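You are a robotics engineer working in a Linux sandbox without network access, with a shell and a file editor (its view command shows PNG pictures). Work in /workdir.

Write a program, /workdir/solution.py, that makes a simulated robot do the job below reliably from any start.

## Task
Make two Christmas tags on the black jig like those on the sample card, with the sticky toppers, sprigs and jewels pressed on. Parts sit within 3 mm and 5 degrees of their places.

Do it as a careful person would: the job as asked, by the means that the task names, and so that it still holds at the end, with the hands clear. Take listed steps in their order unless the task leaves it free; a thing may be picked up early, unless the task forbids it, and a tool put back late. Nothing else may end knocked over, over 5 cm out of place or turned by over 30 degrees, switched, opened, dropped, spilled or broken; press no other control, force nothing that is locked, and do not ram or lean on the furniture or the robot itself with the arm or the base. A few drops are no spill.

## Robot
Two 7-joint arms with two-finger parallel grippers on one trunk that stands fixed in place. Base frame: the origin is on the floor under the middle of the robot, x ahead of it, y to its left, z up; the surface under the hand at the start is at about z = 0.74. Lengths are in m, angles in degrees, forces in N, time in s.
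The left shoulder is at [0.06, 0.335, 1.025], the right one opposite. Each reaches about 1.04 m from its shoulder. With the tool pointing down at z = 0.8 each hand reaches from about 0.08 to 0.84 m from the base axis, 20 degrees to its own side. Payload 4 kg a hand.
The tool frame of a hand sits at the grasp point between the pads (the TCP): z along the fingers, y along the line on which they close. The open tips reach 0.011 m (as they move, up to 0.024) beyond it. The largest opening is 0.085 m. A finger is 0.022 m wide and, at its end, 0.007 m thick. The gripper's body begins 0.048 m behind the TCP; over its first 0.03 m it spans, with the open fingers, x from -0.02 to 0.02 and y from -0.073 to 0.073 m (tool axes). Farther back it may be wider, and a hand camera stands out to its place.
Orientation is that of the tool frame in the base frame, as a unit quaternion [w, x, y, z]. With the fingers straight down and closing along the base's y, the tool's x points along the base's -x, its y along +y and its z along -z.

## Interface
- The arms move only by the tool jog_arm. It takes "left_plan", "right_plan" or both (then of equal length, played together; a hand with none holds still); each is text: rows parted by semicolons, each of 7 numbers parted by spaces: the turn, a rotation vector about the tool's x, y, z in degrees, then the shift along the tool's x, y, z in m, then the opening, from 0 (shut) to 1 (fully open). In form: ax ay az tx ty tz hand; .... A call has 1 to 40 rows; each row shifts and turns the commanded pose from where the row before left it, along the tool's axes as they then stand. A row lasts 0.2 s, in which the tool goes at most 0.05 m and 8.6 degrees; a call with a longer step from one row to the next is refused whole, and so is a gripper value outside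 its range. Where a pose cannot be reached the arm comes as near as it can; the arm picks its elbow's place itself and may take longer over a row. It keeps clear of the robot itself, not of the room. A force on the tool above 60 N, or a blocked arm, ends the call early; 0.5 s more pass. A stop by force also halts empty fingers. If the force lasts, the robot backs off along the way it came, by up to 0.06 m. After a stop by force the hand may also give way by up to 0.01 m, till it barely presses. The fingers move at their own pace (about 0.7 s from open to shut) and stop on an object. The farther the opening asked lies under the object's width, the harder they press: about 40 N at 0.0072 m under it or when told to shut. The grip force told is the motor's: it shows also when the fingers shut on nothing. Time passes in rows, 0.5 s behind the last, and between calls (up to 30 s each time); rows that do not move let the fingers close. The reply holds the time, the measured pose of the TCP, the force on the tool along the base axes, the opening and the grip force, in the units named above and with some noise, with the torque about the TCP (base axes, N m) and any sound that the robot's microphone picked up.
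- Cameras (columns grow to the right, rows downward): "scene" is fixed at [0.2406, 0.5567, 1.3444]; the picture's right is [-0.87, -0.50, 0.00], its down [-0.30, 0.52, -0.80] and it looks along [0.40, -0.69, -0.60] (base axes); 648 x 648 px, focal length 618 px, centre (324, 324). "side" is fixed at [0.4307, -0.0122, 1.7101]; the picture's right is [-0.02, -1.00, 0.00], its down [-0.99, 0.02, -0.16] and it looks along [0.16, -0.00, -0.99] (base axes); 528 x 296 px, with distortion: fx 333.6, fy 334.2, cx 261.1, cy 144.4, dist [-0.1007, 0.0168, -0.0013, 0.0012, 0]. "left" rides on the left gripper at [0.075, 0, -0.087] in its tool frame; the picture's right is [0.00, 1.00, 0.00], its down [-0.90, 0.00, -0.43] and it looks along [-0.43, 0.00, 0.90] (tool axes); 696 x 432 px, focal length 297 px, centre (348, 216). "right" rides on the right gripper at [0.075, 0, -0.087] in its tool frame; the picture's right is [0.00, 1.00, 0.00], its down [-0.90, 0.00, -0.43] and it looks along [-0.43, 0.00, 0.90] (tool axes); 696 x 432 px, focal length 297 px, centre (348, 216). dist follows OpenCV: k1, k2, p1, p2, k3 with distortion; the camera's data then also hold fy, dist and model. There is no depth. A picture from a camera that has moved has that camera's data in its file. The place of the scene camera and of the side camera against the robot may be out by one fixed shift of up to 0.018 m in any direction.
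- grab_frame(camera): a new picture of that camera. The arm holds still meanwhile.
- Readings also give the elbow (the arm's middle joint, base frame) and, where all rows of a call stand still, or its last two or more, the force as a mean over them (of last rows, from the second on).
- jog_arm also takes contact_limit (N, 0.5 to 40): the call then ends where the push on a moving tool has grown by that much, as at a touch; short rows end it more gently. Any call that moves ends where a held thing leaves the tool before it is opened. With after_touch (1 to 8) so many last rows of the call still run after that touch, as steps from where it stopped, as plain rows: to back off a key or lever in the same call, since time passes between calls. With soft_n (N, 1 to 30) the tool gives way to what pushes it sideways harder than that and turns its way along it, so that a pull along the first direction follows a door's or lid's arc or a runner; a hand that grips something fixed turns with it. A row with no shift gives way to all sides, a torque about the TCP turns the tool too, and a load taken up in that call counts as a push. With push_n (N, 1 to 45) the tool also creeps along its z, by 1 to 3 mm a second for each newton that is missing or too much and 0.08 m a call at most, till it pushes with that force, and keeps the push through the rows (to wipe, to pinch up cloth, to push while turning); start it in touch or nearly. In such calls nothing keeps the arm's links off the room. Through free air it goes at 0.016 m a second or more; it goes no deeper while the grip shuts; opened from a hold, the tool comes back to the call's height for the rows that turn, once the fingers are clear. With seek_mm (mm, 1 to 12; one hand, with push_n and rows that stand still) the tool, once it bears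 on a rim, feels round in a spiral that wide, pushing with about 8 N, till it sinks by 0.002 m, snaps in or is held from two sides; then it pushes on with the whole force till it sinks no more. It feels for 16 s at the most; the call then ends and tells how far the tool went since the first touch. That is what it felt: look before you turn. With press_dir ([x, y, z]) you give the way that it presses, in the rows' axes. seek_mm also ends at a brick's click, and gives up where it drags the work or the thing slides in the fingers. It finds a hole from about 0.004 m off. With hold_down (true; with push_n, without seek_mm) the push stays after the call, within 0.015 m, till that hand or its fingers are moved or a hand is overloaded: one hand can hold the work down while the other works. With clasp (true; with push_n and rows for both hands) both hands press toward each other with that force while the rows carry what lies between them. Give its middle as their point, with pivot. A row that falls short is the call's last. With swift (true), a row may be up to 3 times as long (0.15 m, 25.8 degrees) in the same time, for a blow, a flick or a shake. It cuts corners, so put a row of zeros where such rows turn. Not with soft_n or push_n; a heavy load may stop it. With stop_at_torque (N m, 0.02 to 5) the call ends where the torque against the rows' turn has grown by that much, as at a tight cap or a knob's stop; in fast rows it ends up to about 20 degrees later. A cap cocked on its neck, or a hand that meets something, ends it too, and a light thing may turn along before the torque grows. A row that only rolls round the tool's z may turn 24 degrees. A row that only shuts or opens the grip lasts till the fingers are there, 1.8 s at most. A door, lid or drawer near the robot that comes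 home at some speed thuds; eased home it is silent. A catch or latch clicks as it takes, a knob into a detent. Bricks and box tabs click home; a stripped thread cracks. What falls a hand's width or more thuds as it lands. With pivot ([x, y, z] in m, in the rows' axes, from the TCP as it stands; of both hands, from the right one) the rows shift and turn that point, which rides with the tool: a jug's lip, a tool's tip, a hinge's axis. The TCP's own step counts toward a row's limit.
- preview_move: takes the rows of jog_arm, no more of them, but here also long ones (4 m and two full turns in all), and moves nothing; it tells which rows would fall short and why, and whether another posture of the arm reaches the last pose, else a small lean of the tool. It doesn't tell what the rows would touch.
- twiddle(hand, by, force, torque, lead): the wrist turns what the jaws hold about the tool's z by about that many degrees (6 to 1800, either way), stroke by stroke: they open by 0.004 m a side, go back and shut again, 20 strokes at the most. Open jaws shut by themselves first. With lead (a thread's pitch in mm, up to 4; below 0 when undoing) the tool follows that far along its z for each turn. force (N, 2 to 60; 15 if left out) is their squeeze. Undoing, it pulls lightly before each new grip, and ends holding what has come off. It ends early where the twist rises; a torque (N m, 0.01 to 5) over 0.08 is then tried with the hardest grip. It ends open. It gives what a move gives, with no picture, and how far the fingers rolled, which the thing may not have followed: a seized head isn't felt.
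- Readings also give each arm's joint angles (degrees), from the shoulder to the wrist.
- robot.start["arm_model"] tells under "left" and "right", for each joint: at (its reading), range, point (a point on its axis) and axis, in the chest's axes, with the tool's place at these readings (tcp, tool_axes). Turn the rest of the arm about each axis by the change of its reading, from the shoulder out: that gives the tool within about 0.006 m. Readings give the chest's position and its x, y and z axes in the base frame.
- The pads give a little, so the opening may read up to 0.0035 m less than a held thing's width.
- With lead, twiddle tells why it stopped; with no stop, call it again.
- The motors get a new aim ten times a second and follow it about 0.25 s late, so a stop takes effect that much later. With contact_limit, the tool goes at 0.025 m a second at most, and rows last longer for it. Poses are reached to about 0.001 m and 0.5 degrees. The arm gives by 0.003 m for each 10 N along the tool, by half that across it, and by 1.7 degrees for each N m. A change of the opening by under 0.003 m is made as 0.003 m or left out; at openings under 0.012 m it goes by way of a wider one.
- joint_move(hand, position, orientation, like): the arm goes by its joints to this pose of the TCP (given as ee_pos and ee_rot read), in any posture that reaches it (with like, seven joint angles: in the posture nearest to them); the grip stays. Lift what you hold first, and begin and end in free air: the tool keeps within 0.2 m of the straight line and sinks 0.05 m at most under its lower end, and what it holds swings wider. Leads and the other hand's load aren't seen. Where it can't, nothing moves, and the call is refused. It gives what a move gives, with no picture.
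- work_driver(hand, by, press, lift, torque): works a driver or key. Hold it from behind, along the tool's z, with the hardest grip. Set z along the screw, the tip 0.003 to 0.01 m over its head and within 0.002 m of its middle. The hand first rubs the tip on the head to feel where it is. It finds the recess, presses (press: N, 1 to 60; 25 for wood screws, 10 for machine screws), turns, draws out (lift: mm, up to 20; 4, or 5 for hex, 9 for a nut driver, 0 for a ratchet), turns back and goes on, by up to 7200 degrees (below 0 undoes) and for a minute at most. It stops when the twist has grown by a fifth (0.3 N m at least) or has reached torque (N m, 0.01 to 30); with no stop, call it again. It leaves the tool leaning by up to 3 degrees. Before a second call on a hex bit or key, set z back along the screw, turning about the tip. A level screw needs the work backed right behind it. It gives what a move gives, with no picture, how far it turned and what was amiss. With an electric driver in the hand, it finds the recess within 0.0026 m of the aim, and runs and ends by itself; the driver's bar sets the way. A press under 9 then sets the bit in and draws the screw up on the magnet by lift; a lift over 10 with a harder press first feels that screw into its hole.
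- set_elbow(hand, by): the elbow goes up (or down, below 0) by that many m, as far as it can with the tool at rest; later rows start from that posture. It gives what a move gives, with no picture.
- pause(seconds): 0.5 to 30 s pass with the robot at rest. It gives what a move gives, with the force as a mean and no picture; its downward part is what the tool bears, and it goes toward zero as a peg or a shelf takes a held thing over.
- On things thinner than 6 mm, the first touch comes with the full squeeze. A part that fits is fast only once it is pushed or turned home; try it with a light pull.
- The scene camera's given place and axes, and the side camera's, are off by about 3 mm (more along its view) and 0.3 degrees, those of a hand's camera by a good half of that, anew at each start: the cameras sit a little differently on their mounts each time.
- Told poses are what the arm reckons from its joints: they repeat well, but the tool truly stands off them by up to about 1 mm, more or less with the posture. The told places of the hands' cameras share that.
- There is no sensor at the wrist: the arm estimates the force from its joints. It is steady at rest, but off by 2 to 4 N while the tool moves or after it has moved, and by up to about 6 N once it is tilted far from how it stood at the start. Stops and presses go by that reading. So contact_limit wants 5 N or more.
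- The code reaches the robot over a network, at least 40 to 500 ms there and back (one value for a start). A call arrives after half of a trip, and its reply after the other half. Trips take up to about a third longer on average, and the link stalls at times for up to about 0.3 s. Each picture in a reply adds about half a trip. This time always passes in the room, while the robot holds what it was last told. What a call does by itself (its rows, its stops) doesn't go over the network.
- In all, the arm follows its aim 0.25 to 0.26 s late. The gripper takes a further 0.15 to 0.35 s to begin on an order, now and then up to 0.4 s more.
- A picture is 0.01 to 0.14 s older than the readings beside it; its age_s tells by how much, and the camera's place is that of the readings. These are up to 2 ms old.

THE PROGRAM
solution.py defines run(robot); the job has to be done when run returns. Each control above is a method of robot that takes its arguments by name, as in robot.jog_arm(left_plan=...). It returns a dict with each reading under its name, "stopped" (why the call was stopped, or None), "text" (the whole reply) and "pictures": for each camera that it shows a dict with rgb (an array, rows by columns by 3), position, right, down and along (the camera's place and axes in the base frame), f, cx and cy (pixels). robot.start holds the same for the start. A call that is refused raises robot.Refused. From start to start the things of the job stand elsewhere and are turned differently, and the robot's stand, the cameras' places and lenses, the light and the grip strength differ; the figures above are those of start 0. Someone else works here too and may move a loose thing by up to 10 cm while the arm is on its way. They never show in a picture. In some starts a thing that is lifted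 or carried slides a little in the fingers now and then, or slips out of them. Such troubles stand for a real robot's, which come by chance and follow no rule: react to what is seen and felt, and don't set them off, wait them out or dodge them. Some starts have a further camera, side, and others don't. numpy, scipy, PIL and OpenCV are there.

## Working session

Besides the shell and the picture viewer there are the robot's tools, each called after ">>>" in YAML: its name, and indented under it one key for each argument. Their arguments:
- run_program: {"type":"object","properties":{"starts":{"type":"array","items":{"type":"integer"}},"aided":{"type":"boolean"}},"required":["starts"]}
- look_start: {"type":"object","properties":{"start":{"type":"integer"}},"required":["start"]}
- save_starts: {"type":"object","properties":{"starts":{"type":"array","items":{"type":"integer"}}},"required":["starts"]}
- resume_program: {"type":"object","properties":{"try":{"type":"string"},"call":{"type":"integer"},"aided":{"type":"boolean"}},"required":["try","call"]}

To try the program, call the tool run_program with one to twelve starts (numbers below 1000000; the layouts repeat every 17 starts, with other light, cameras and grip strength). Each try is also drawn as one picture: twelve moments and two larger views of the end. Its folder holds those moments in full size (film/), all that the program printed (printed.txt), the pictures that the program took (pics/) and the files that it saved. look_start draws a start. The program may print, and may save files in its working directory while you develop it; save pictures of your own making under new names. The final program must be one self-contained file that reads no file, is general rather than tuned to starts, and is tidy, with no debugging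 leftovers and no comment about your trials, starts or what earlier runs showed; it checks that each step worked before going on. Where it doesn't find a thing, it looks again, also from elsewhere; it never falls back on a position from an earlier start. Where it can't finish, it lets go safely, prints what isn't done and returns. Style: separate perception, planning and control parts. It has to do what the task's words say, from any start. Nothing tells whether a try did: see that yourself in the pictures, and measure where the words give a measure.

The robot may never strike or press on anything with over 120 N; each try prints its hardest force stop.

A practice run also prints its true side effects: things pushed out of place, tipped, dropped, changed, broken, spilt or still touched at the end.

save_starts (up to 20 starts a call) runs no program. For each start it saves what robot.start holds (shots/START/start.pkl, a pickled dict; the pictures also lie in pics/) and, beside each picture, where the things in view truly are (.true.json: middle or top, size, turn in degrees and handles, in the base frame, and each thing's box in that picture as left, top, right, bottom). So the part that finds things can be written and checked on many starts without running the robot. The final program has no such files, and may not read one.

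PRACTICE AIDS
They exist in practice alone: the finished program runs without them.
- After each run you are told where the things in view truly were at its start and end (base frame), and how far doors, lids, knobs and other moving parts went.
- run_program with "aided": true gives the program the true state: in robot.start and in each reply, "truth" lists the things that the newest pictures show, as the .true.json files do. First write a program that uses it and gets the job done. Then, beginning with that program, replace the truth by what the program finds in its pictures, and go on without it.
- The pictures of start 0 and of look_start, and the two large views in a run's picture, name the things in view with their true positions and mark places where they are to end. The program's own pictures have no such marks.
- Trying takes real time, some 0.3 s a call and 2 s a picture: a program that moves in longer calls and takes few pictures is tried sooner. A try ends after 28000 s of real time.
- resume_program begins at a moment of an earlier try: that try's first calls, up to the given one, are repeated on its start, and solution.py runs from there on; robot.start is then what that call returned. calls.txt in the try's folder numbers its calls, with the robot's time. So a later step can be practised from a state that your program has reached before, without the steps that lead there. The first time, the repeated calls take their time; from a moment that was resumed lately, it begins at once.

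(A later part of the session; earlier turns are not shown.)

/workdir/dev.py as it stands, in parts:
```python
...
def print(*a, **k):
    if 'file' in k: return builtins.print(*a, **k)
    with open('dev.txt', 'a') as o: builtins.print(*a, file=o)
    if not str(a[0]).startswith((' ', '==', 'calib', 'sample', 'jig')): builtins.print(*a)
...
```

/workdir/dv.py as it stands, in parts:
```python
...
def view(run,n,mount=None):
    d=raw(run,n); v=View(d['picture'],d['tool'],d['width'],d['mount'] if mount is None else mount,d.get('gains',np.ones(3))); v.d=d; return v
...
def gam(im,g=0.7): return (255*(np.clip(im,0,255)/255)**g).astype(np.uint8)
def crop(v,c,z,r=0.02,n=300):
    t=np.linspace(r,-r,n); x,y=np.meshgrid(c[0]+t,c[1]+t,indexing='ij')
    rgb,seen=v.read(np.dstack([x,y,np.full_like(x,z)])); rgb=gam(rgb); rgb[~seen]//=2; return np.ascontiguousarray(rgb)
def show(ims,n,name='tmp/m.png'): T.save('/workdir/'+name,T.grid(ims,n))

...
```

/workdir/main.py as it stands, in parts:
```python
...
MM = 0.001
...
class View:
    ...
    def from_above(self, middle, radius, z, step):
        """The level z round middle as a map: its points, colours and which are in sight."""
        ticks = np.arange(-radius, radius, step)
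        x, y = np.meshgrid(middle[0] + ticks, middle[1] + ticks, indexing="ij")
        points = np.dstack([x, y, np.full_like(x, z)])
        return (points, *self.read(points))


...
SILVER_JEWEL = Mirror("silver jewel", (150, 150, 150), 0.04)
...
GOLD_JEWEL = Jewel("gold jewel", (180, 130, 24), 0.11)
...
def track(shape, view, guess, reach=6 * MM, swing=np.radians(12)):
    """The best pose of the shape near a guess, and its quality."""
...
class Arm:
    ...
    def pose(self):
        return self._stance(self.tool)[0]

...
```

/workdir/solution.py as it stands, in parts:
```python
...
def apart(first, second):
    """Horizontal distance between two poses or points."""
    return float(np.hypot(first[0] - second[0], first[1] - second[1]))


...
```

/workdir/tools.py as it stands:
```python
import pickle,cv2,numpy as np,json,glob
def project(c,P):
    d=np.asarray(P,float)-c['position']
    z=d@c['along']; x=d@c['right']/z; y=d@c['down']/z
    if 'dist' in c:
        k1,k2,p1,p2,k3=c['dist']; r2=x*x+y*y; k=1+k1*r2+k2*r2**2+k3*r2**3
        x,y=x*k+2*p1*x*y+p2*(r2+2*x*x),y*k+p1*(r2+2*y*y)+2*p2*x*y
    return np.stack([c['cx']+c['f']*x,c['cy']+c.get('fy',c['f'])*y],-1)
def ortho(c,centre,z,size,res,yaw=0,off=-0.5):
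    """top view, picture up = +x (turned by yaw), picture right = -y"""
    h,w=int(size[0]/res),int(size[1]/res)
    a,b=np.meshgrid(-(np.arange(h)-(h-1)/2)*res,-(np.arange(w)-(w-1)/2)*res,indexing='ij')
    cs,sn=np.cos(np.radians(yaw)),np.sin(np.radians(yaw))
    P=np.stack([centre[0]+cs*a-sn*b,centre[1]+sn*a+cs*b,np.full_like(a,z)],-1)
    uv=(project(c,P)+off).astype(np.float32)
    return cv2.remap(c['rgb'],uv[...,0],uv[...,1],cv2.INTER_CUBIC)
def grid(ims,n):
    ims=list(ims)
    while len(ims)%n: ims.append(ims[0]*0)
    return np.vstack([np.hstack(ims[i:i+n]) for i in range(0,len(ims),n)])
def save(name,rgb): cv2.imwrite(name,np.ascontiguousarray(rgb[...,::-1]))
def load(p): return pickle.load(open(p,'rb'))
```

```bash
cd /workdir && cat build.sh && cat dev.py && cat dv.py && cat tmp/xlib.py tmp/savelib.py mkstate.py && cat tmp/x42.py && cp -r src tmp/src_v7 && ./build.sh && wc solution.py
```

```text
#!/bin/bash
cd /workdir; cat src/[a-h]_*.py > main.py
cp main.py solution.py
if [ -n "$1" ]; then cat "$1" >> solution.py; fi


# ======== development logging (not part of the final program) ========
import pickle, builtins, time as _time
def print(*a, **k):
    if 'file' in k: return builtins.print(*a, **k)
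    with open('dev.txt', 'a') as o: builtins.print(*a, file=o)
    if not str(a[0]).startswith((' ', '==', 'calib', 'sample', 'jig')): builtins.print(*a)
def _f(p): return None if p is None else '(%.1f %.1f %.1f %.1f)' % (*(np.array(p[:3]) * 1e3), np.degrees(wrap(p[3])))
_STATE = {'n': 0, 'truth': None, 'tag': '', 'calls': 0, 'arms': {}}
_NAMES = {'berry sprig': 'berry', 'fir sprig': 'fir sprig', 'white topper': 'white joy', 'gold topper': 'gold joy', 'silver jewel': 'silver jewel', 'gold jewel': 'gold jewel', 'rainbow tag': 'thick rainbow', 'burgundy tag': 'thick burgundy'}
def _true(shape, pose):
    c = [t for t in _STATE['truth'] or [] if _NAMES.get(shape.name, '#') in t['name']]
    return min(c, key=lambda t: apart(t['centre'], pose)) if c else None
def _truth(shape, pose):
    t = _true(shape, pose)
    return 'TRUE %d %d z%d yaw %d tilt %s' % (round(t['centre'][0]*1e3), round(t['centre'][1]*1e3), round(t['foot_top_z'][0]*1e3), t['yaw'] + 90, t['tilt']) if t else ''
class _Robot:
    def __init__(s, r): s._r = r; s.start = r.start; s.Refused = r.Refused
    def __getattr__(s, k):
        f = getattr(s._r, k)
        def g(**a):
            r = f(**a)
            _STATE['calls'] += 1
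            h = 'left' if 'left_plan' in a or a.get('hand') == 'left' else 'right'
            if k in ('jog_arm', 'joint_move'):
                rows = a.get(h + '_plan', '').split(';')
                tot = np.array([[float(x) for x in row.split()] for row in rows]).sum(0)[3:6] * 1e3 if k == 'jog_arm' else np.zeros(3)
                with open('log.txt', 'a') as o: print(_STATE['calls'], r['clock'], h, len(rows), 'G' if 'contact_limit' in a else '-', tot.round(1).tolist(), r[h + '_ee_pos'], 'F', r[h + '_wrist_force'], 'w', r[h + '_grip_width'], r[h + '_grip_force'], (r['stopped'] or '')[:90], file=o)
            if k == 'grab_frame': _STATE['truth'] = r.get('truth')
            elif k == 'preview_move':
                if 'fall short' in r['text']: print('      preview:', r['text'][:160].replace('\n', ' '))
            elif r.get('stopped') and 'as much as was asked' not in r['stopped']: print('      STOP call %d t=%s' % (_STATE['calls'], r['clock']), r[h + '_ee_pos'], r['stopped'][:100])
            return r
        return g
def _wrap(cls, name, after):
    f = getattr(cls, name)
    def g(self, *a, **k):
        r = f(self, *a, **k); after(self, r, *a, **k); return r
    setattr(cls, name, g)
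def _look2(self):
    picture = dict(self.robot.grab_frame(camera=self.name)["pictures"][self.name])
    picture["position"] = np.array(picture["position"]) - self.height_error * UP
    import inspect as _i
    who = [f.function for f in _i.stack()[1:3] if f.function not in ('look_from',)][0]
    _STATE['n'] += 1
    small = dict(picture); small['rgb'] = cv2.imencode('.png', picture['rgb'])[1]
    pickle.dump(dict(picture=small, tool=self.tool, width=self.width, mount=self.mount_error, gains=self.gains, truth=_STATE['truth'], who=who, task=_STATE['tag'], side=self.side, call=_STATE['calls']), open('v%03d_%s.pkl' % (_STATE['n'], who), 'wb'))
    return View(picture, self.tool, self.width, self.mount_error, self.gains)
Arm.look = _look2
_wrap(Job, 'find_fixture', lambda s, r, sh, sp: print(sh.name, _f(r)))
_wrap(Job, 'calibrate', lambda s, r, a: print('calib', a.name, 'h %.1f' % (a.height_error * 1e3), 'mount', (a.mount_error * 1e3).round(1), 'gains', a.gains.round(2), 'jig', _f(s.jig), 't', a.reading['clock']))
_wrap(Job, 'read_sample', lambda s, r, t: print('sample v%d' % _STATE['n'], ' '.join('%s(%.1f %.1f %.1f)' % (k.part.shape.name[:6], *k.place[:2] * 1e3, np.degrees(k.place[3])) for k in s.tasks if k.base and k.base.part is t)))
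_wrap(Job, 'approach', lambda s, r, a, t, v, g: print('   approach v%d' % _STATE['n'], _f(g), '->', r and '%s grip %s pitch %.0f spin %.0f off %.1f gap %.1f' % (_f(r[0]), _f(r[1].grip.pose), np.degrees(r[1].grip.pitch), np.degrees(r[1].spin), np.hypot(*r[1].offset[:2]) * 1e3, r[1].gap * 1e3), _truth(t.part.shape, g)))
_wrap(Arm, 'grasp', lambda s, r, w: print('   grasp', r, 'call', _STATE['calls'], 'want %.1f got %.1f force %s' % (w * 1e3, s.width * 1e3, s.reading[s.name + '_grip_force']), 'at', _f(s.pose)))
_VAR = {}
_bd = Arm.bear_down
def _bd2(self, z, force):
    f0, c0 = np.array(self.reading[self.name + '_wrist_force']), _STATE['calls']; _bd(self, z, force)
    print('   press F', (np.array(self.reading[self.name + '_wrist_force']) - f0).round(1), 'calls', _STATE['calls'] - c0, 'dz %.1f' % ((self.pose[2] - z) * 1e3), _f(self.pose), 'pitch %.0f w %.1f' % (np.degrees(self.pitch), self.width * 1e3), 'call', _STATE['calls'])
Arm.bear_down = _bd2
_sf = share_followed
def share_followed(shape, pose, a, b):
    r = _sf(shape, pose, a, b); t = _true(shape, pose)
    stuck = t and (t['foot_top_z'][0] > .7595 or t['tilt'] > 2)
    print(('%s CLING' % shape.name if r >= .4 or stuck else '   ') + ' followed v%d %.2f' % (_STATE['n'], r), _truth(shape, pose))
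    return r
_wrap(Job, 'seize', lambda s, r, a, t, p, plan: print('   seized clear %.1f pitch %.0f' % (plan.grip.clearance * 1e3, np.degrees(plan.grip.pitch))))
_wrap(Job, 'inspect', lambda s, r, t: print('   inspect', r, 'call', _STATE['calls']) if not r else None)
_track, _tri, _held = track, triangulate, track_held
def track(shape, view, guess, **k):
    p, q = _track(shape, view, guess, **k)
    extra = ' freez %.1f' % ((refine(shape, [view], p, 0.4 * MM, free_height=True)[2] - p[2]) * 1e3) if isinstance(shape, Tag) else ''
    print('      track v%d' % _STATE['n'], shape.name, 'rel', _f(relative(guess, p)), 'abs', _f(p), 'q %.2f' % q + extra, _truth(shape, p))
    return p, q
def track_held(shape, view, gripped, yaw, floor):
    p, q = _held(shape, view, gripped, yaw, floor)
    print('      held v%d' % _STATE['n'], 'slide', _f(relative(np.r_[gripped[:3], yaw], p + [0, 0, 0, yaw - gripped[3]])), 'abs', _f(p), 'q %.2f' % q, _truth(shape, p))
    return p, q
def triangulate(shape, s):
    p = _tri(shape, s); print('      tri', _f(p), 'q', ['%.2f' % shape.quality(v, p) for v, _ in s]); return p
_feel = Arm.feel_down
def _feel2(self, z, **k):
    r = _feel(self, z, **k)
    if r: print('      touch (to %.1f)' % (z * 1e3), _f(self.pose), self.reading[self.name + '_wrist_force'])
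    return r
Arm.feel_down = _feel2
_co = Job.advance
def _co2(self, task):
    _STATE['tag'] = str(task); print('==', task, 'PRESS' if task.laid else 'LAY', task.failures, _f(self.target(task)), 't', max(a.reading['clock'] for a in self.arms.values()), 'cpu %.0f' % _time.process_time(), 'call', _STATE['calls']); _co(self, task)
Job.advance = _co2
def run(robot):
    job = Job(_Robot(robot)); job.run()
    pickle.dump([(str(t), t.place, t.pose) for t in job.tasks], open('tasks.pkl', 'wb'))
    print('END t', max(a.reading['clock'] for a in job.arms.values()), 'cpu %.0f' % _time.process_time(), 'call', _STATE['calls'])
    if robot.start.get('truth') is not None: final_check(job)
def final_check(job):
    """Measure the placed parts against the sample's true layout, then stand each tag on edge."""
    robot, arms = job.robot._r, job.arms
    SAMPLE = {'gold joy': [(-4.2, .3, -1.2)], 'gold jewel': [(31.2, 14.1, 0), (-29, -17.2, 0), (-40.9, 6.1, 0)], 'white joy': [(-4.2, 0, 0)], 'berry': [(-40.8, 8.3, 0)], 'fir sprig': [(30.7, 3.2, 8.2)], 'silver jewel': [(-30.8, -18, 0)]}
    Arm.feel_down = _feel
    for task in job.tasks:
        if task.base or not task.done: continue
        side = job.side_of(task.pose); arm = job.arm(side); pose = task.pose
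        def state():
            ts = robot.grab_frame(camera=arm.name)['truth']
            tag = min((t for t in ts if 'thick' in t['name']), key=lambda t: np.linalg.norm(np.array(t['centre']) - arm.tool[0]))
            return tag, [t for t in ts if any(k in t['name'] for k in SAMPLE) and np.linalg.norm(np.array(t['centre']) - tag['centre']) < .05]
        tcp = np.r_[pose[:2], .756 - .005 + tip_reach(.058), pose[3]]
        arm.travel(tcp + [0, 0, .04, 0], .066); tag, before = state()
        tp = lambda t: np.r_[t['centre'], np.radians(t['yaw'] + 90)]
        out = []
        for t in before:
            r = relative(tp(tag), tp(t)); key = [k for k in SAMPLE if k in t['name']][0]
            w = min(SAMPLE[key], key=lambda w: apart(w, r * 1e3))
            out.append('%s %.1f%s%s' % (key[:6], apart(w, r * 1e3), '' if 'jewel' in key else '/%.0f' % (np.degrees(r[3]) - w[2]), ' TILT%d' % t['tilt'] if t['tilt'] > 1 else ''))
        print('FINAL', tag['name'], 'z', tag['foot_top_z'], ', '.join(out))
        arm.feel_down(tcp[2], step=.003); arm.settle(tcp, .0007); arm.grasp(.058)
        local = lambda t: (np.array(t['centre']) - arm.tool[0]) @ arm.tool[1]
        mine = [k for k in job.tasks if k.base is task and k.pose is not None]
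        was = [local(min(before, key=lambda t: apart(t['centre'], k.pose))) - local(tag) for k in mine]
        try:
            arm.move((tcp + [0, 0, .02, 0], 0), step=.004)
            arm.move((np.array([.55, side * .2, .95, 0]), 0), step=.02)
            arm.move((np.array([.62, side * .2, .95, 0]), np.radians(80)), step=.02)
            arm.reading = robot.pause(seconds=1); tag, after = state()
            print('BONDS tilt', tag['tilt'], ', '.join('%s %s' % (k.part.shape.name[:6], 'ok' if any(np.linalg.norm(local(t) - local(tag) - w) < .004 for t in after) else 'LOST') for k, w in zip(mine, was)))
            arm.move((np.array([.55, side * .2, .95, 0]), 0), step=.02)
            arm.move((np.array([.40, side * .15, .80, 0]), 0), step=.02); arm.feel_down(.75, step=.002); arm.release()
        except Trouble as e: print('BONDS test broke off:', e); arm.release()
        arm.park()
import sys,glob,pickle; sys.path.insert(0,'/workdir')
from main import *
import tools as T
def raw(run,n):
    f=glob.glob(f'/workdir/runs/{run}*/v{n:03d}_*.pkl')[0] if isinstance(n,int) else n
    d=pickle.load(open(f,'rb')); d['picture']['rgb']=cv2.imdecode(d['picture']['rgb'],1); return d
def view(run,n,mount=None):
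    d=raw(run,n); v=View(d['picture'],d['tool'],d['width'],d['mount'] if mount is None else mount,d.get('gains',np.ones(3))); v.d=d; return v
def fmt(p): return '(%.1f %.1f %.1f %.1f)'%(*(np.array(p[:3])*1e3),np.degrees(p[3]))
def gam(im,g=0.7): return (255*(np.clip(im,0,255)/255)**g).astype(np.uint8)
def crop(v,c,z,r=0.02,n=300):
    t=np.linspace(r,-r,n); x,y=np.meshgrid(c[0]+t,c[1]+t,indexing='ij')
    rgb,seen=v.read(np.dstack([x,y,np.full_like(x,z)])); rgb=gam(rgb); rgb[~seen]//=2; return np.ascontiguousarray(rgb)
def show(ims,n,name='tmp/m.png'): T.save('/workdir/'+name,T.grid(ims,n))

NAMES={'berry sprig': 'berry', 'fir sprig': 'fir sprig', 'white topper': 'white joy', 'gold topper': 'gold joy', 'silver jewel': 'silver jewel', 'gold jewel': 'gold jewel', 'rainbow tag': 'thick rainbow', 'burgundy tag': 'thick burgundy'}
SH={s.name:s for s in LOOSE_SHAPES}
def files(run,who=''): return sorted(glob.glob(f'/workdir/runs/{run}*/v???_{who}*.pkl'))
def shape_of(d): return SH[d['task'].split(' on ')[0]]
def trues(d,shape):
    return [(np.r_[t['centre'][:2],t['centre'][2]-shape.height/2,np.radians(t['yaw']+90)],t) for t in d['truth'] or [] if NAMES[shape.name] in t['name']]
def nearest(d,shape,p):
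    c=trues(d,shape); return min(c,key=lambda t:apart(t[0],p)) if c else (None,None)

def _f(p): return '(%.1f %.1f %.1f %.1f)' % (*(np.array(p[:3]) * 1e3), np.degrees(wrap(p[3])))
def mkarm(robot, side, h=0.0):
    robot.start.update(robot.pause(seconds=0.5)) if isinstance(robot.start, dict) else None
    arm = Arm(robot, side); arm.set_height(h); return arm
def truth(robot, arm):
    return robot.grab_frame(camera=arm.name)['truth']
def near(ts, name, p):
    c = [t for t in ts if name in t['name']]
    return min(c, key=lambda t: apart(t['centre'], p)) if c else None
def ft(t): return t and '%d %d z%d-%d t%d' % (*(np.array(t['centre'][:2] + t['foot_top_z']) * 1e3).round(), t['tilt'])
def go(arm, p, tol=.0006):
    for i in range(4):
        a = arm._stance(arm.aim)[0]; e = p - arm.pose; e[3] = wrap(e[3])
        if abs(e[:3]).max() < tol: break
        arm._play(arm._path([(a + e, 0)] * 2, .004))
class LogRobot:
    def __init__(s, r): s._r = r; s.start = r.start; s.Refused = r.Refused; s.n = 0
    def __getattr__(s, k):
        f = getattr(s._r, k)
        def g(**a):
            r = f(**a); s.n += 1
            h = 'left' if 'left_plan' in a else 'right'
            if k == 'jog_arm':
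                rows = a[h + '_plan'].split(';'); tot = np.array([[float(x) for x in row.split()] for row in rows]).sum(0)[3:6] * 1e3
                with open('log.txt', 'a') as o: print(s.n, r['clock'], h, len(rows), [x for x in a if 'plan' not in x], tot.round(1).tolist(), r[h + '_ee_pos'], 'F', r[h + '_wrist_force'], 'w', r[h + '_grip_width'], r[h + '_grip_force'], (r['stopped'] or '')[:90], [v for kk, v in r.items() if 'reach' in kk or 'sound' in kk or 'hear' in kk], file=o)
            return r
        return g
import pickle
def save(robot, arm, name):
    r = robot.grab_frame(camera=arm.name); picture = dict(r['pictures'][arm.name]); picture['position'] = np.array(picture['position']) - arm.height_error * UP
    picture['rgb'] = cv2.imencode('.png', picture['rgb'])[1]; save.n += 1
    pickle.dump(dict(picture=picture, tool=arm.tool, width=arm.width, mount=arm.mount_error, gains=arm.gains, truth=r['truth'], who=name, task=name, side=arm.side), open('v%03d_%s.pkl' % (save.n, name), 'wb'))
    return r['truth']
save.n = 0
"""print code that rebuilds the Job after prepare, from a run's dev.txt and tasks.pkl"""
import sys,re,pickle,numpy as np
run=sys.argv[1]; txt=open(f'/workdir/runs/{run}/dev.txt').read()
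num=lambda s:[float(x) for x in s.split()]
cal={m[1]:(float(m[2]),num(m[3]),num(m[4])) for m in re.finditer(r'calib (\w+) h (\S+) mount \[(.*?)\] gains \[(.*?)\]',txt)}
jig=num(re.findall(r'calib .* jig \((.*?)\)',txt)[-1]); card=num(re.search(r'sample card \((.*?)\)',txt)[1])
tasks=[(n,np.round(p,5).tolist()) for n,p,_ in pickle.load(open(f'/workdir/runs/{run}/tasks.pkl','rb'))]
print(f'''
def restore(robot):
    job = Job(robot); P = lambda p: np.r_[np.array(p[:3]) * MM, np.radians(p[3])]
    job.jig, job.card = P({jig}), P({card})
    for arm in job.arms.values():
        h, mount, gains = {cal}[arm.name]
        arm.set_height(h * MM); arm.mount_error = np.array(mount) * MM; arm.gains = np.array(gains); arm.opening = min(arm.width, MAX_OPENING)
    parts = {{p.shape.name: p for p in TAGS + sum(TRIMMINGS.values(), [])}}
    for name, place in {tasks}:
        part = parts[name.split(' on ')[0]]
        if ' on ' in name: job.tasks.append(Task(part, base, np.array(place), compose(base.sample, place)))
        else:
            base = Task(part, None, np.array(place), compose(job.card, SAMPLE_TAGS[part.shape])); job.tasks.append(base)
    return job
''')
def flip_down(job, task, place):
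    """place: x, y, z of the ground, yaw of the hand"""
    A, pose, plan = job.find(task); job.seize(A, task, pose, plan); B = job.arms[-A.side]; shape, grip = task.part.shape, plan.grip
    outline = shape.outline @ turn(grip.pose[3])[:2, :2]; across = outline[np.abs(outline[:, 1]) < 3 * MM, 0]
    local = turn(grip.pose[3]) @ [(across.max() + across.min()) / 2, 0, 2 * MM if isinstance(shape, Jewel) else 3 * MM] - grip.pose[:3]
    B.take_over(A, local @ tool_axes(grip.pose[3], grip.pitch), np.ptp(across))
    print(task, 'pitch %.0f' % np.degrees(grip.pitch), 'taken w %.1f of %.1f' % (B.width * 1e3, np.ptp(across) * 1e3))
    tcp = np.r_[place[:2], place[2] + tip_drop(B.width, CORNER_PITCH), place[3]]
    B.put_down(tcp, CORNER_PITCH); B.release(); B.rise_to(.85)
    t = near(save(job.robot, B, 'down'), _NAMES[shape.name], tcp); print('   ', t['centre'], t['tilt'])
_NAMES = {'berry sprig': 'berry', 'fir sprig': 'fir sprig', 'white topper': 'white joy', 'gold topper': 'gold joy', 'silver jewel': 'silver jewel', 'gold jewel': 'gold jewel'}
def run(robot):
    robot = LogRobot(robot); robot.start.update(robot.pause(seconds=0.5)); job = restore(robot)
    for t in job.tasks:
        if t.base is None: t.pose = job.target(t); t.laid = True
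    j = job.jig; done = set()
    spots = {'gold topper': (-.12, -.05), 'white topper': (-.12, .05), 'berry sprig': (-.18, .06), 'fir sprig': (-.18, -.06), 'gold jewel': (-.18, -.012), 'silver jewel': (-.18, .018)}
    for name, (x, y) in spots.items():
        task = next(t for t in job.tasks if t.part.shape.name == name)
        try: flip_down(job, task, np.r_[j[0] + x, j[1] + y, TABLE, 0])
        except Trouble as e: print(name, e); job.let_go(task)
    for side in (1, -1):
        arm = job.arm(side)
        for x, y, z, yaw in ((-.15, 0, .11, 0), (-.15, 0, .15, 90), (-.13, .05 * side, .07, 0), (-.17, 0, .07, 90), (-.18, .06 * side, .07, 90)):
            arm.travel(np.r_[j[0] + x, j[1] + y, TABLE + z, np.radians(yaw) * side], MAX_OPENING); save(robot, arm, 'backs')
 1727  9958 81100 solution.py
```

>>> run_program:
  starts: [24,25]

```text
start 24: the program ran to its end; ended at 871 s after 574 calls; force stops 0; side effects: none; picture: runs/064_start24/film.png
truly, at the start (base frame, m): thick rainbow tag middle [0.725, 0.205, 0.763], turned -89.0 degrees; white joy topper middle [0.575, 0.17, 0.765], turned -89.0 degrees; fir sprig middle [0.76, 0.134, 0.765], turned -89.0 degrees; berry sprig middle [0.706, 0.132, 0.765], turned -89.0 degrees; silver jewel middle [0.651, 0.131, 0.765], turned -89.0 degrees; thick burgundy tag middle [0.648, -0.244, 0.763], turned -90.0 degrees; gold joy topper middle [0.498, -0.212, 0.765], turned -90.0 degrees; gold jewel middle [0.682, -0.171, 0.765], turned -90.0 degrees; gold jewel middle [0.627, -0.171, 0.765], turned -90.0 degrees; gold jewel middle [0.572, -0.171, 0.765], turned -90.0 degrees; red album page middle [0.559, 0.33, 0.757], turned -90.0 degrees; gold album cover middle [0.645, 0.33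, 0.757], turned -90.0 degrees; page rest middle [0.645, 0.33, 0.748], turned -90.0 degrees; rainbow trimmings board middle [0.66, 0.171, 0.751], turned -89.0 degrees; burgundy trimmings board middle [0.583, -0.211, 0.751], turned -90.0 degrees; letter s block middle [0.545, -0.34, 0.752], turned -85.0 degrees
truly, at the end (base frame, m): thick rainbow tag middle [0.574, 0.018, 0.757], turned -90.0 degrees; white joy topper middle [0.57, 0.019, 0.76], turned -91.0 degrees; fir sprig middle [0.606, 0.022, 0.76], turned -83.0 degrees; berry sprig middle [0.534, 0.028, 0.761], turned -91.0 degrees; silver jewel middle [0.542, 0.0, 0.761], turned 54.0 degrees; thick burgundy tag middle [0.574, -0.068, 0.757], turned -90.0 degrees; gold joy topper middle [0.571, -0.068, 0.761], turned -90.0 degrees; gold jewel middle [0.605, -0.053, 0.761], turned -89.0 degrees; gold jewel middle [0.533, -0.062, 0.761], turned -90.0 degrees; gold jewel middle [0.546, -0.085, 0.761], turned -89.0 degrees; letter r block middle [0.545, -0.405, 0.752], turned -88.0 degrees; letter s block middle [0.545, -0.34, 0.752], turned -85.0 degrees; red album page middle [0.559, 0.33, 0.757], turned -90.0 degrees; red wedge middle [0.625, -0.405, 0.75], turned -90.0 degrees; letter x block middle [0.625, -0.34, 0.752], turned -93.0 degrees; gold album cover middle [0.645, 0.33, 0.757], turned -90.0 degrees
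fir sprig on the rainbow tag: it clung to the fingers
berry sprig on the rainbow tag: it clung to the fingers
Both tags are made.

start 25: the program ran to its end; ended at 983 s after 596 calls; force stops 0; side effects: none; picture: runs/064_start25/film.png
truly, at the start (base frame, m): thick rainbow tag middle [0.713, 0.131, 0.763], turned -93.0 degrees; white joy topper middle [0.562, 0.105, 0.765], turned -93.0 degrees; fir sprig middle [0.745, 0.058, 0.765], turned -93.0 degrees; berry sprig middle [0.69, 0.059, 0.765], turned -93.0 degrees; silver jewel middle [0.635, 0.062, 0.765], turned -93.0 degrees; thick burgundy tag middle [0.653, -0.301, 0.763], turned -95.0 degrees; gold joy topper middle [0.507, -0.254, 0.765], turned -95.0 degrees; gold jewel middle [0.695, -0.232, 0.765], turned -95.0 degrees; gold jewel middle [0.64, -0.227, 0.765], turned -95.0 degrees; gold jewel middle [0.586, -0.221, 0.765], turned -95.0 degrees; burgundy trimmings board middle [0.592, -0.262, 0.751], turned -95.0 degrees; letter s block middle [0.595, -0.39, 0.752], turned -85.0 degrees; rainbow trimmings board middle [0.647, 0.101, 0.751], turned -93.0 degrees; red album page middle [0.609, 0.28, 0.757], turned -90.0 degrees; letter r block middle [0.595, -0.455, 0.752], turned -88.0 degrees; letter x block middle [0.675, -0.39, 0.752], turned -93.0 degrees
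truly, at the end (base frame, m): thick rainbow tag middle [0.624, -0.031, 0.757], turned -90.0 degrees; white joy topper middle [0.619, -0.031, 0.76], turned -90.0 degrees; fir sprig middle [0.655, -0.029, 0.761], turned -82.0 degrees; berry sprig middle [0.583, -0.023, 0.761], turned -90.0 degrees; silver jewel middle [0.592, -0.05, 0.761], turned 18.0 degrees; thick burgundy tag middle [0.624, -0.118, 0.757], turned -90.0 degrees; gold joy topper middle [0.62, -0.118, 0.761], turned -89.0 degrees; gold jewel middle [0.595, -0.136, 0.761], turned -89.0 degrees; gold jewel middle [0.583, -0.113, 0.761], turned -89.0 degrees; gold jewel middle [0.655, -0.103, 0.761], turned -89.0 degrees; letter s block middle [0.595, -0.39, 0.752], turned -85.0 degrees; letter r block middle [0.595, -0.455, 0.752], turned -88.0 degrees; red album page middle [0.609, 0.28, 0.757], turned -90.0 degrees; burgundy trimmings board middle [0.592, -0.264, 0.751], turned -96.0 degrees; letter x block middle [0.675, -0.39, 0.752], turned -93.0 degrees; red wedge middle [0.675, -0.455, 0.75], turned -90.0 degrees
berry sprig on the rainbow tag: it clung to the fingers
berry sprig on the rainbow tag: it clung to the fingers
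Both tags are made.
```

```bash
cd /workdir && cat > tmp/b1.py <<'E'
from dv import *
ims=[]
for n in range(7,17):
    v=view('063',n)
    ims.append(gam(v.d['picture']['rgb']))
show([ims[i] for i in (0,2,3,4)],2)
for t in v.d['truth']: 
    if t['centre'][0]<.48: print(t['name'],t['centre'],t['yaw'],t['tilt'],t['foot_top_z'])
E
./py tmp/b1.py
```

```text
white joy topper [0.46, 0.029, 0.742] 0.0 180 [0.74, 0.745]
fir sprig [0.401, -0.085, 0.742] -1.0 180 [0.74, 0.745]
berry sprig [0.399, 0.035, 0.743] 92.0 180 [0.74, 0.745]
silver jewel [0.4, -0.008, 0.743] 22.0 180 [0.74, 0.746]
gold joy topper [0.462, -0.079, 0.742] 179.0 180 [0.74, 0.745]
gold jewel [0.402, -0.037, 0.743] 161.0 180 [0.74, 0.746]
```

View /workdir/tmp/m.png

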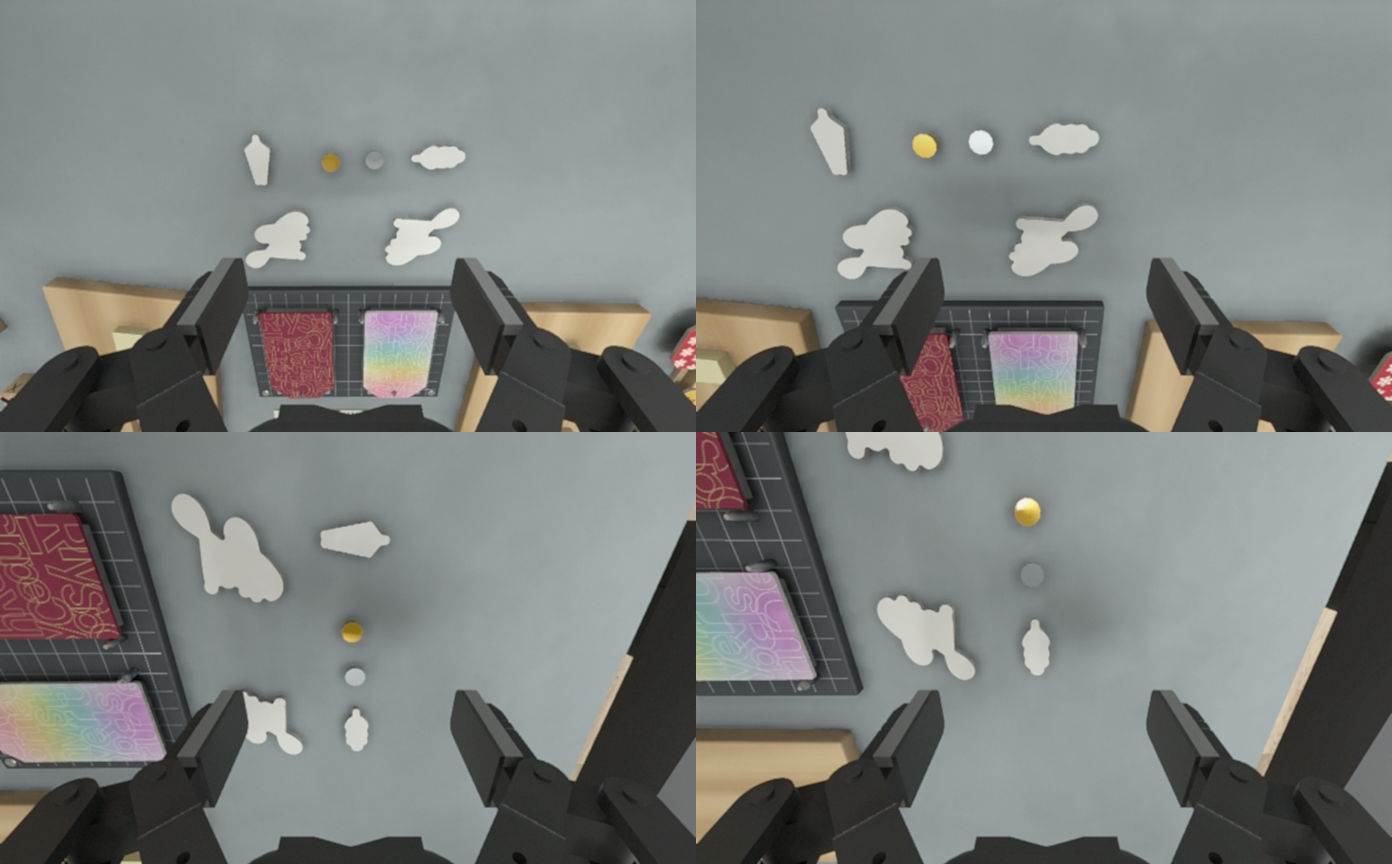

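View /workdir/runs/064_start25/film.png

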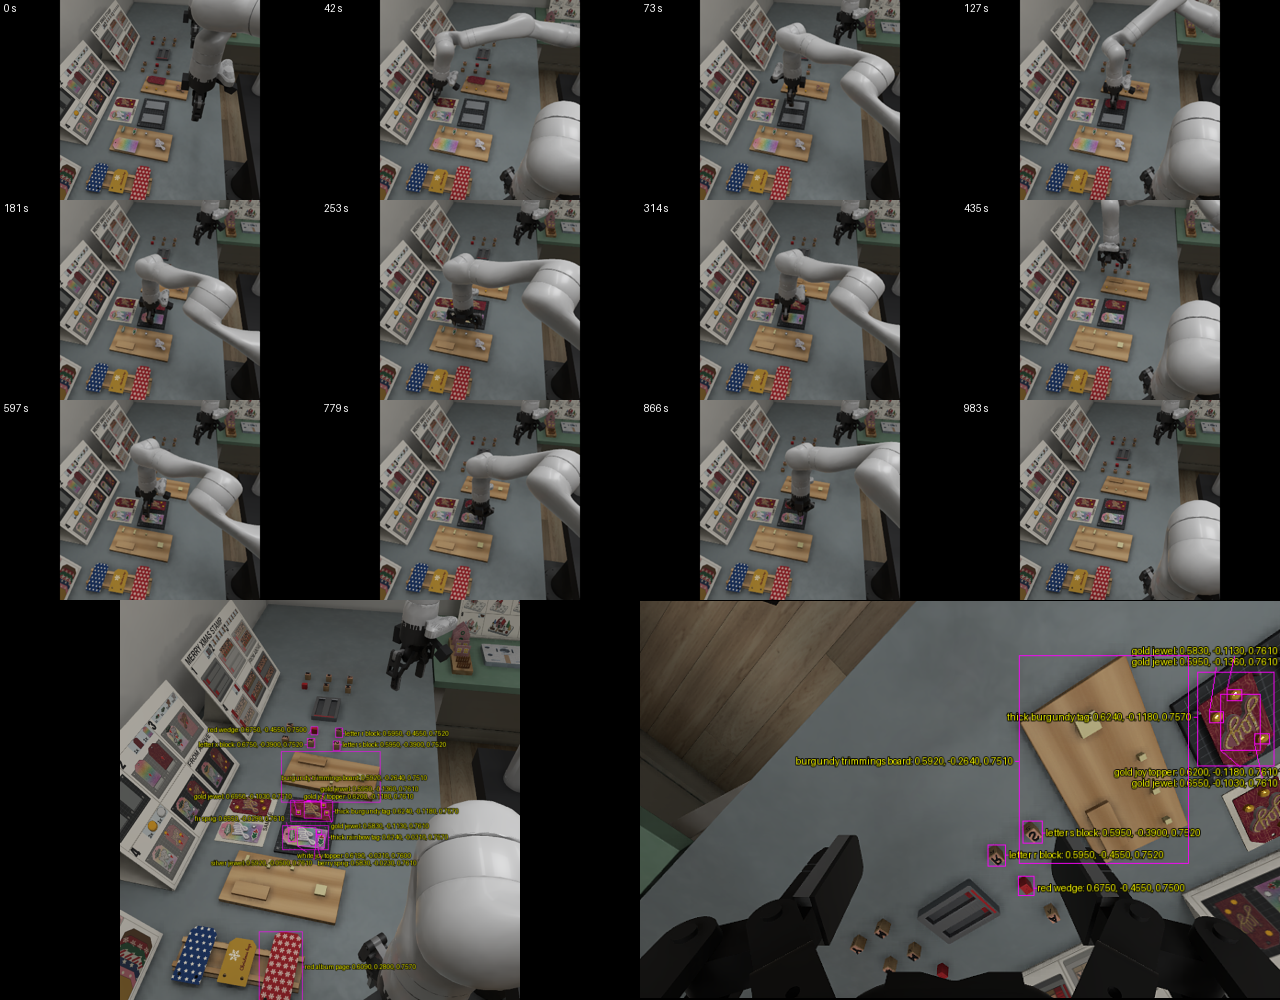

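```bash
cd /workdir && cp solution.py tmp/solution_fallback1.py && cat > tmp/b2.py <<'E'
from dv import *
import random
up=[];down=[]
for f in sorted(glob.glob('runs/0[3-6]*/v???_*.pkl')):
    who=f.split('_')[-1][:-4]
    if who not in('approach','backs','down'): continue
    d=pickle.load(open(f,'rb'))
    if not d.get('truth') or 'gains' not in d: continue
    for t in d['truth']:
        if 'jewel' in t['name'] and 'centre' in t:
            dist=np.linalg.norm(np.array(t['centre'])-d['picture']['position'])
            if dist<.2:
                if t['tilt']>170: down.append((f,t,dist))
                elif t['tilt']<5 and who=='approach' and t['name'] in d['task']and apart(t['centre'],d['tool'][0])<.07: up.append((f,t,dist))
print(len(up),len(down))
pickle.dump((up,down),open('tmp/jewel_views.pkl','wb'))
random.seed(1)
ims=[]
for f,t,dist in random.sample([u for u in up if 'gold' in u[1]['name']],20)+random.sample([u for u in up if 'silver' in u[1]['name']],20)+down[:40]:
    v=view(None,f); im=crop(v,t['centre'],t['foot_top_z'][1]-.001,.010,130); cv2.putText(im,'%d'%(dist*1e3),(2,12),0,.4,(255,0,0)); ims.append(im)
show(ims,10)
E
./py tmp/b2.py
```

```text
190 17
```

View /workdir/tmp/m.png

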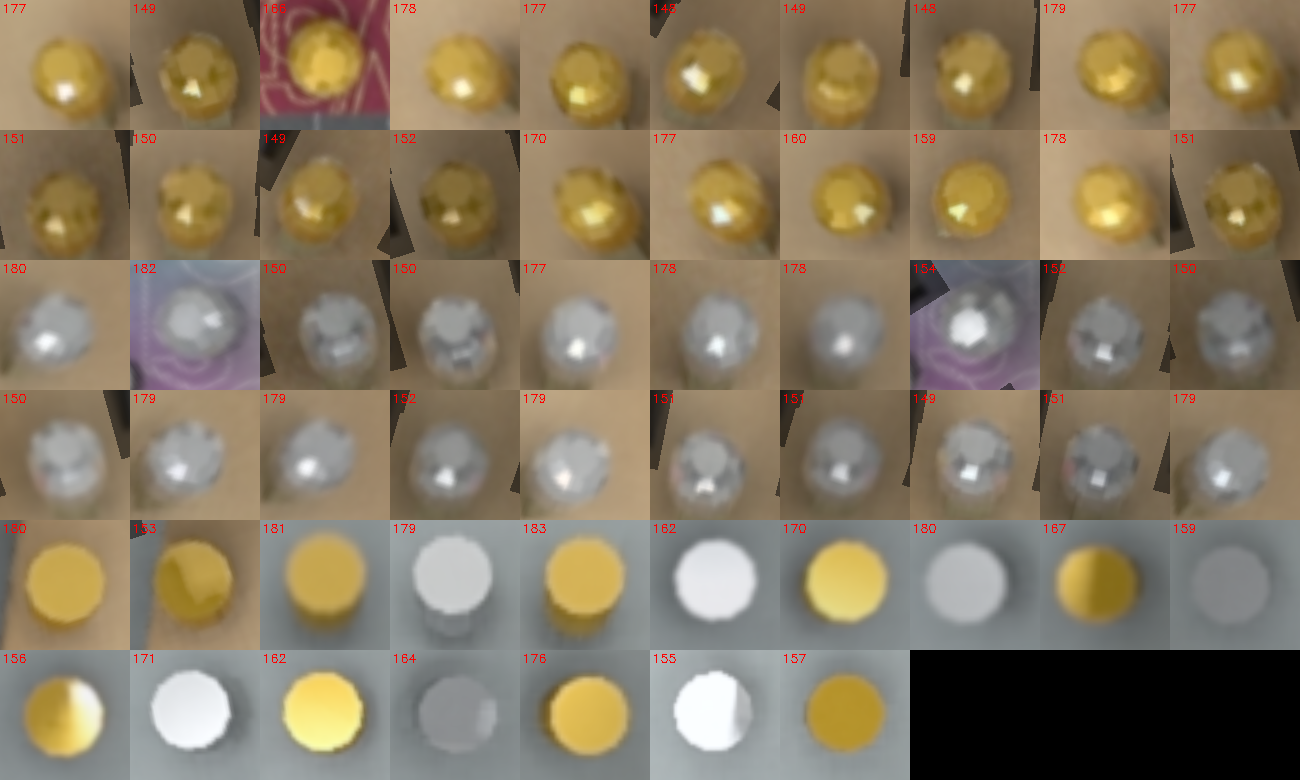

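```bash
cd /workdir && cat > tmp/b3.py <<'E'
from dv import *
up,down=pickle.load(open('tmp/jewel_views.pkl','rb'))
def feats(v,pose,R=4.2):
    pts,rgb,seen=v.from_above(pose,6*MM,pose[2]+5.5*MM,.5*MM)
    L=np.log(rgb.sum(-1)+30)
    gx,gy=np.gradient(ndimage.gaussian_filter(L,.7))
    m=(np.linalg.norm(pts[...,:2]-pose[:2],axis=-1)<R*MM)&seen
    if m.sum()<50: return None
    g=np.c_[gx[m],gy[m]]; g0=g-np.median(g,0)
    ev=np.sqrt(np.linalg.eigvalsh(g.T@g/len(g)))
    hp=np.abs(L-ndimage.median_filter(L,7))[m]
    return ev[0],np.percentile(np.linalg.norm(g,axis=1),40),np.median(np.linalg.norm(g0,axis=1)),np.mean(hp)
R={}
for name,items in(('up',up),('down',down)):
    for f,t,dist in items:
        v=view(None,f); sh=GOLD_JEWEL if 'gold' in t['name'] else SILVER_JEWEL
        p0=np.r_[t['centre'][:2],t['foot_top_z'][0],0]
        p,q=track(sh,v,p0,reach=3*MM)
        fe=feats(v,p)
        if fe: R.setdefault((name,sh.name),[]).append((*fe,q,apart(p,p0)))
np.set_printoptions(precision=4,suppress=True,linewidth=150)
for k,a in R.items():
    a=np.array(a); print(k,len(a))
    print(np.percentile(a,[0,2,10,50,100],axis=0) if k[0]=='up' else a)
E
./py tmp/b3.py
```

```text
('up', 'gold jewel') 145
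[[0.0271 0.0183 0.0213 0.0231 0.3594 0.0001]
 [0.0283 0.02   0.0258 0.0307 0.4531 0.0001]
 [0.034  0.026  0.0308 0.0371 0.5312 0.0003]
 [0.0473 0.0355 0.0427 0.0532 0.7031 0.0008]
 [0.0776 0.0597 0.0752 0.0854 1.     0.002 ]]
('up', 'silver jewel') 38
[[0.0334 0.0204 0.0202 0.0335 0.8499 0.0001]
 [0.0339 0.0226 0.0264 0.0345 0.8932 0.0002]
 [0.035  0.0286 0.0325 0.0366 1.     0.0004]
 [0.0431 0.0369 0.0455 0.0472 1.     0.0007]
 [0.1034 0.0871 0.1202 0.082  1.     0.0016]]
('down', 'gold jewel') 10
[[0.0028 0.0024 0.0024 0.0041 0.9688 0.0012]
 [0.021  0.0173 0.0237 0.0203 0.7188 0.0017]
 [0.0066 0.0028 0.0035 0.0059 0.375  0.0041]
 [0.0095 0.0027 0.005  0.0084 0.4062 0.0038]
 [0.0014 0.0099 0.0012 0.0023 0.4062 0.0009]
 [0.0191 0.0515 0.0408 0.023  0.5    0.0034]
 [0.017  0.0426 0.0338 0.0158 0.5156 0.0004]
 [0.0022 0.0107 0.002  0.0022 0.265  0.0009]
 [0.0063 0.0071 0.0024 0.0059 0.6406 0.0019]
 [0.004  0.0028 0.0031 0.004  0.6719 0.0013]]
('down', 'silver jewel') 7
[[0.0082 0.0014 0.0017 0.0039 1.     0.003 ]
 [0.0019 0.0026 0.0029 0.0016 1.     0.0011]
 [0.0033 0.0033 0.0015 0.0021 1.     0.0022]
 [0.0019 0.0025 0.0026 0.0027 0.0881 0.001 ]
 [0.0043 0.0078 0.0013 0.0021 1.     0.0018]
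 [0.0081 0.0028 0.0038 0.0094 0.0977 0.0011]
 [0.0035 0.0004 0.0005 0.0011 1.     0.0007]]
```

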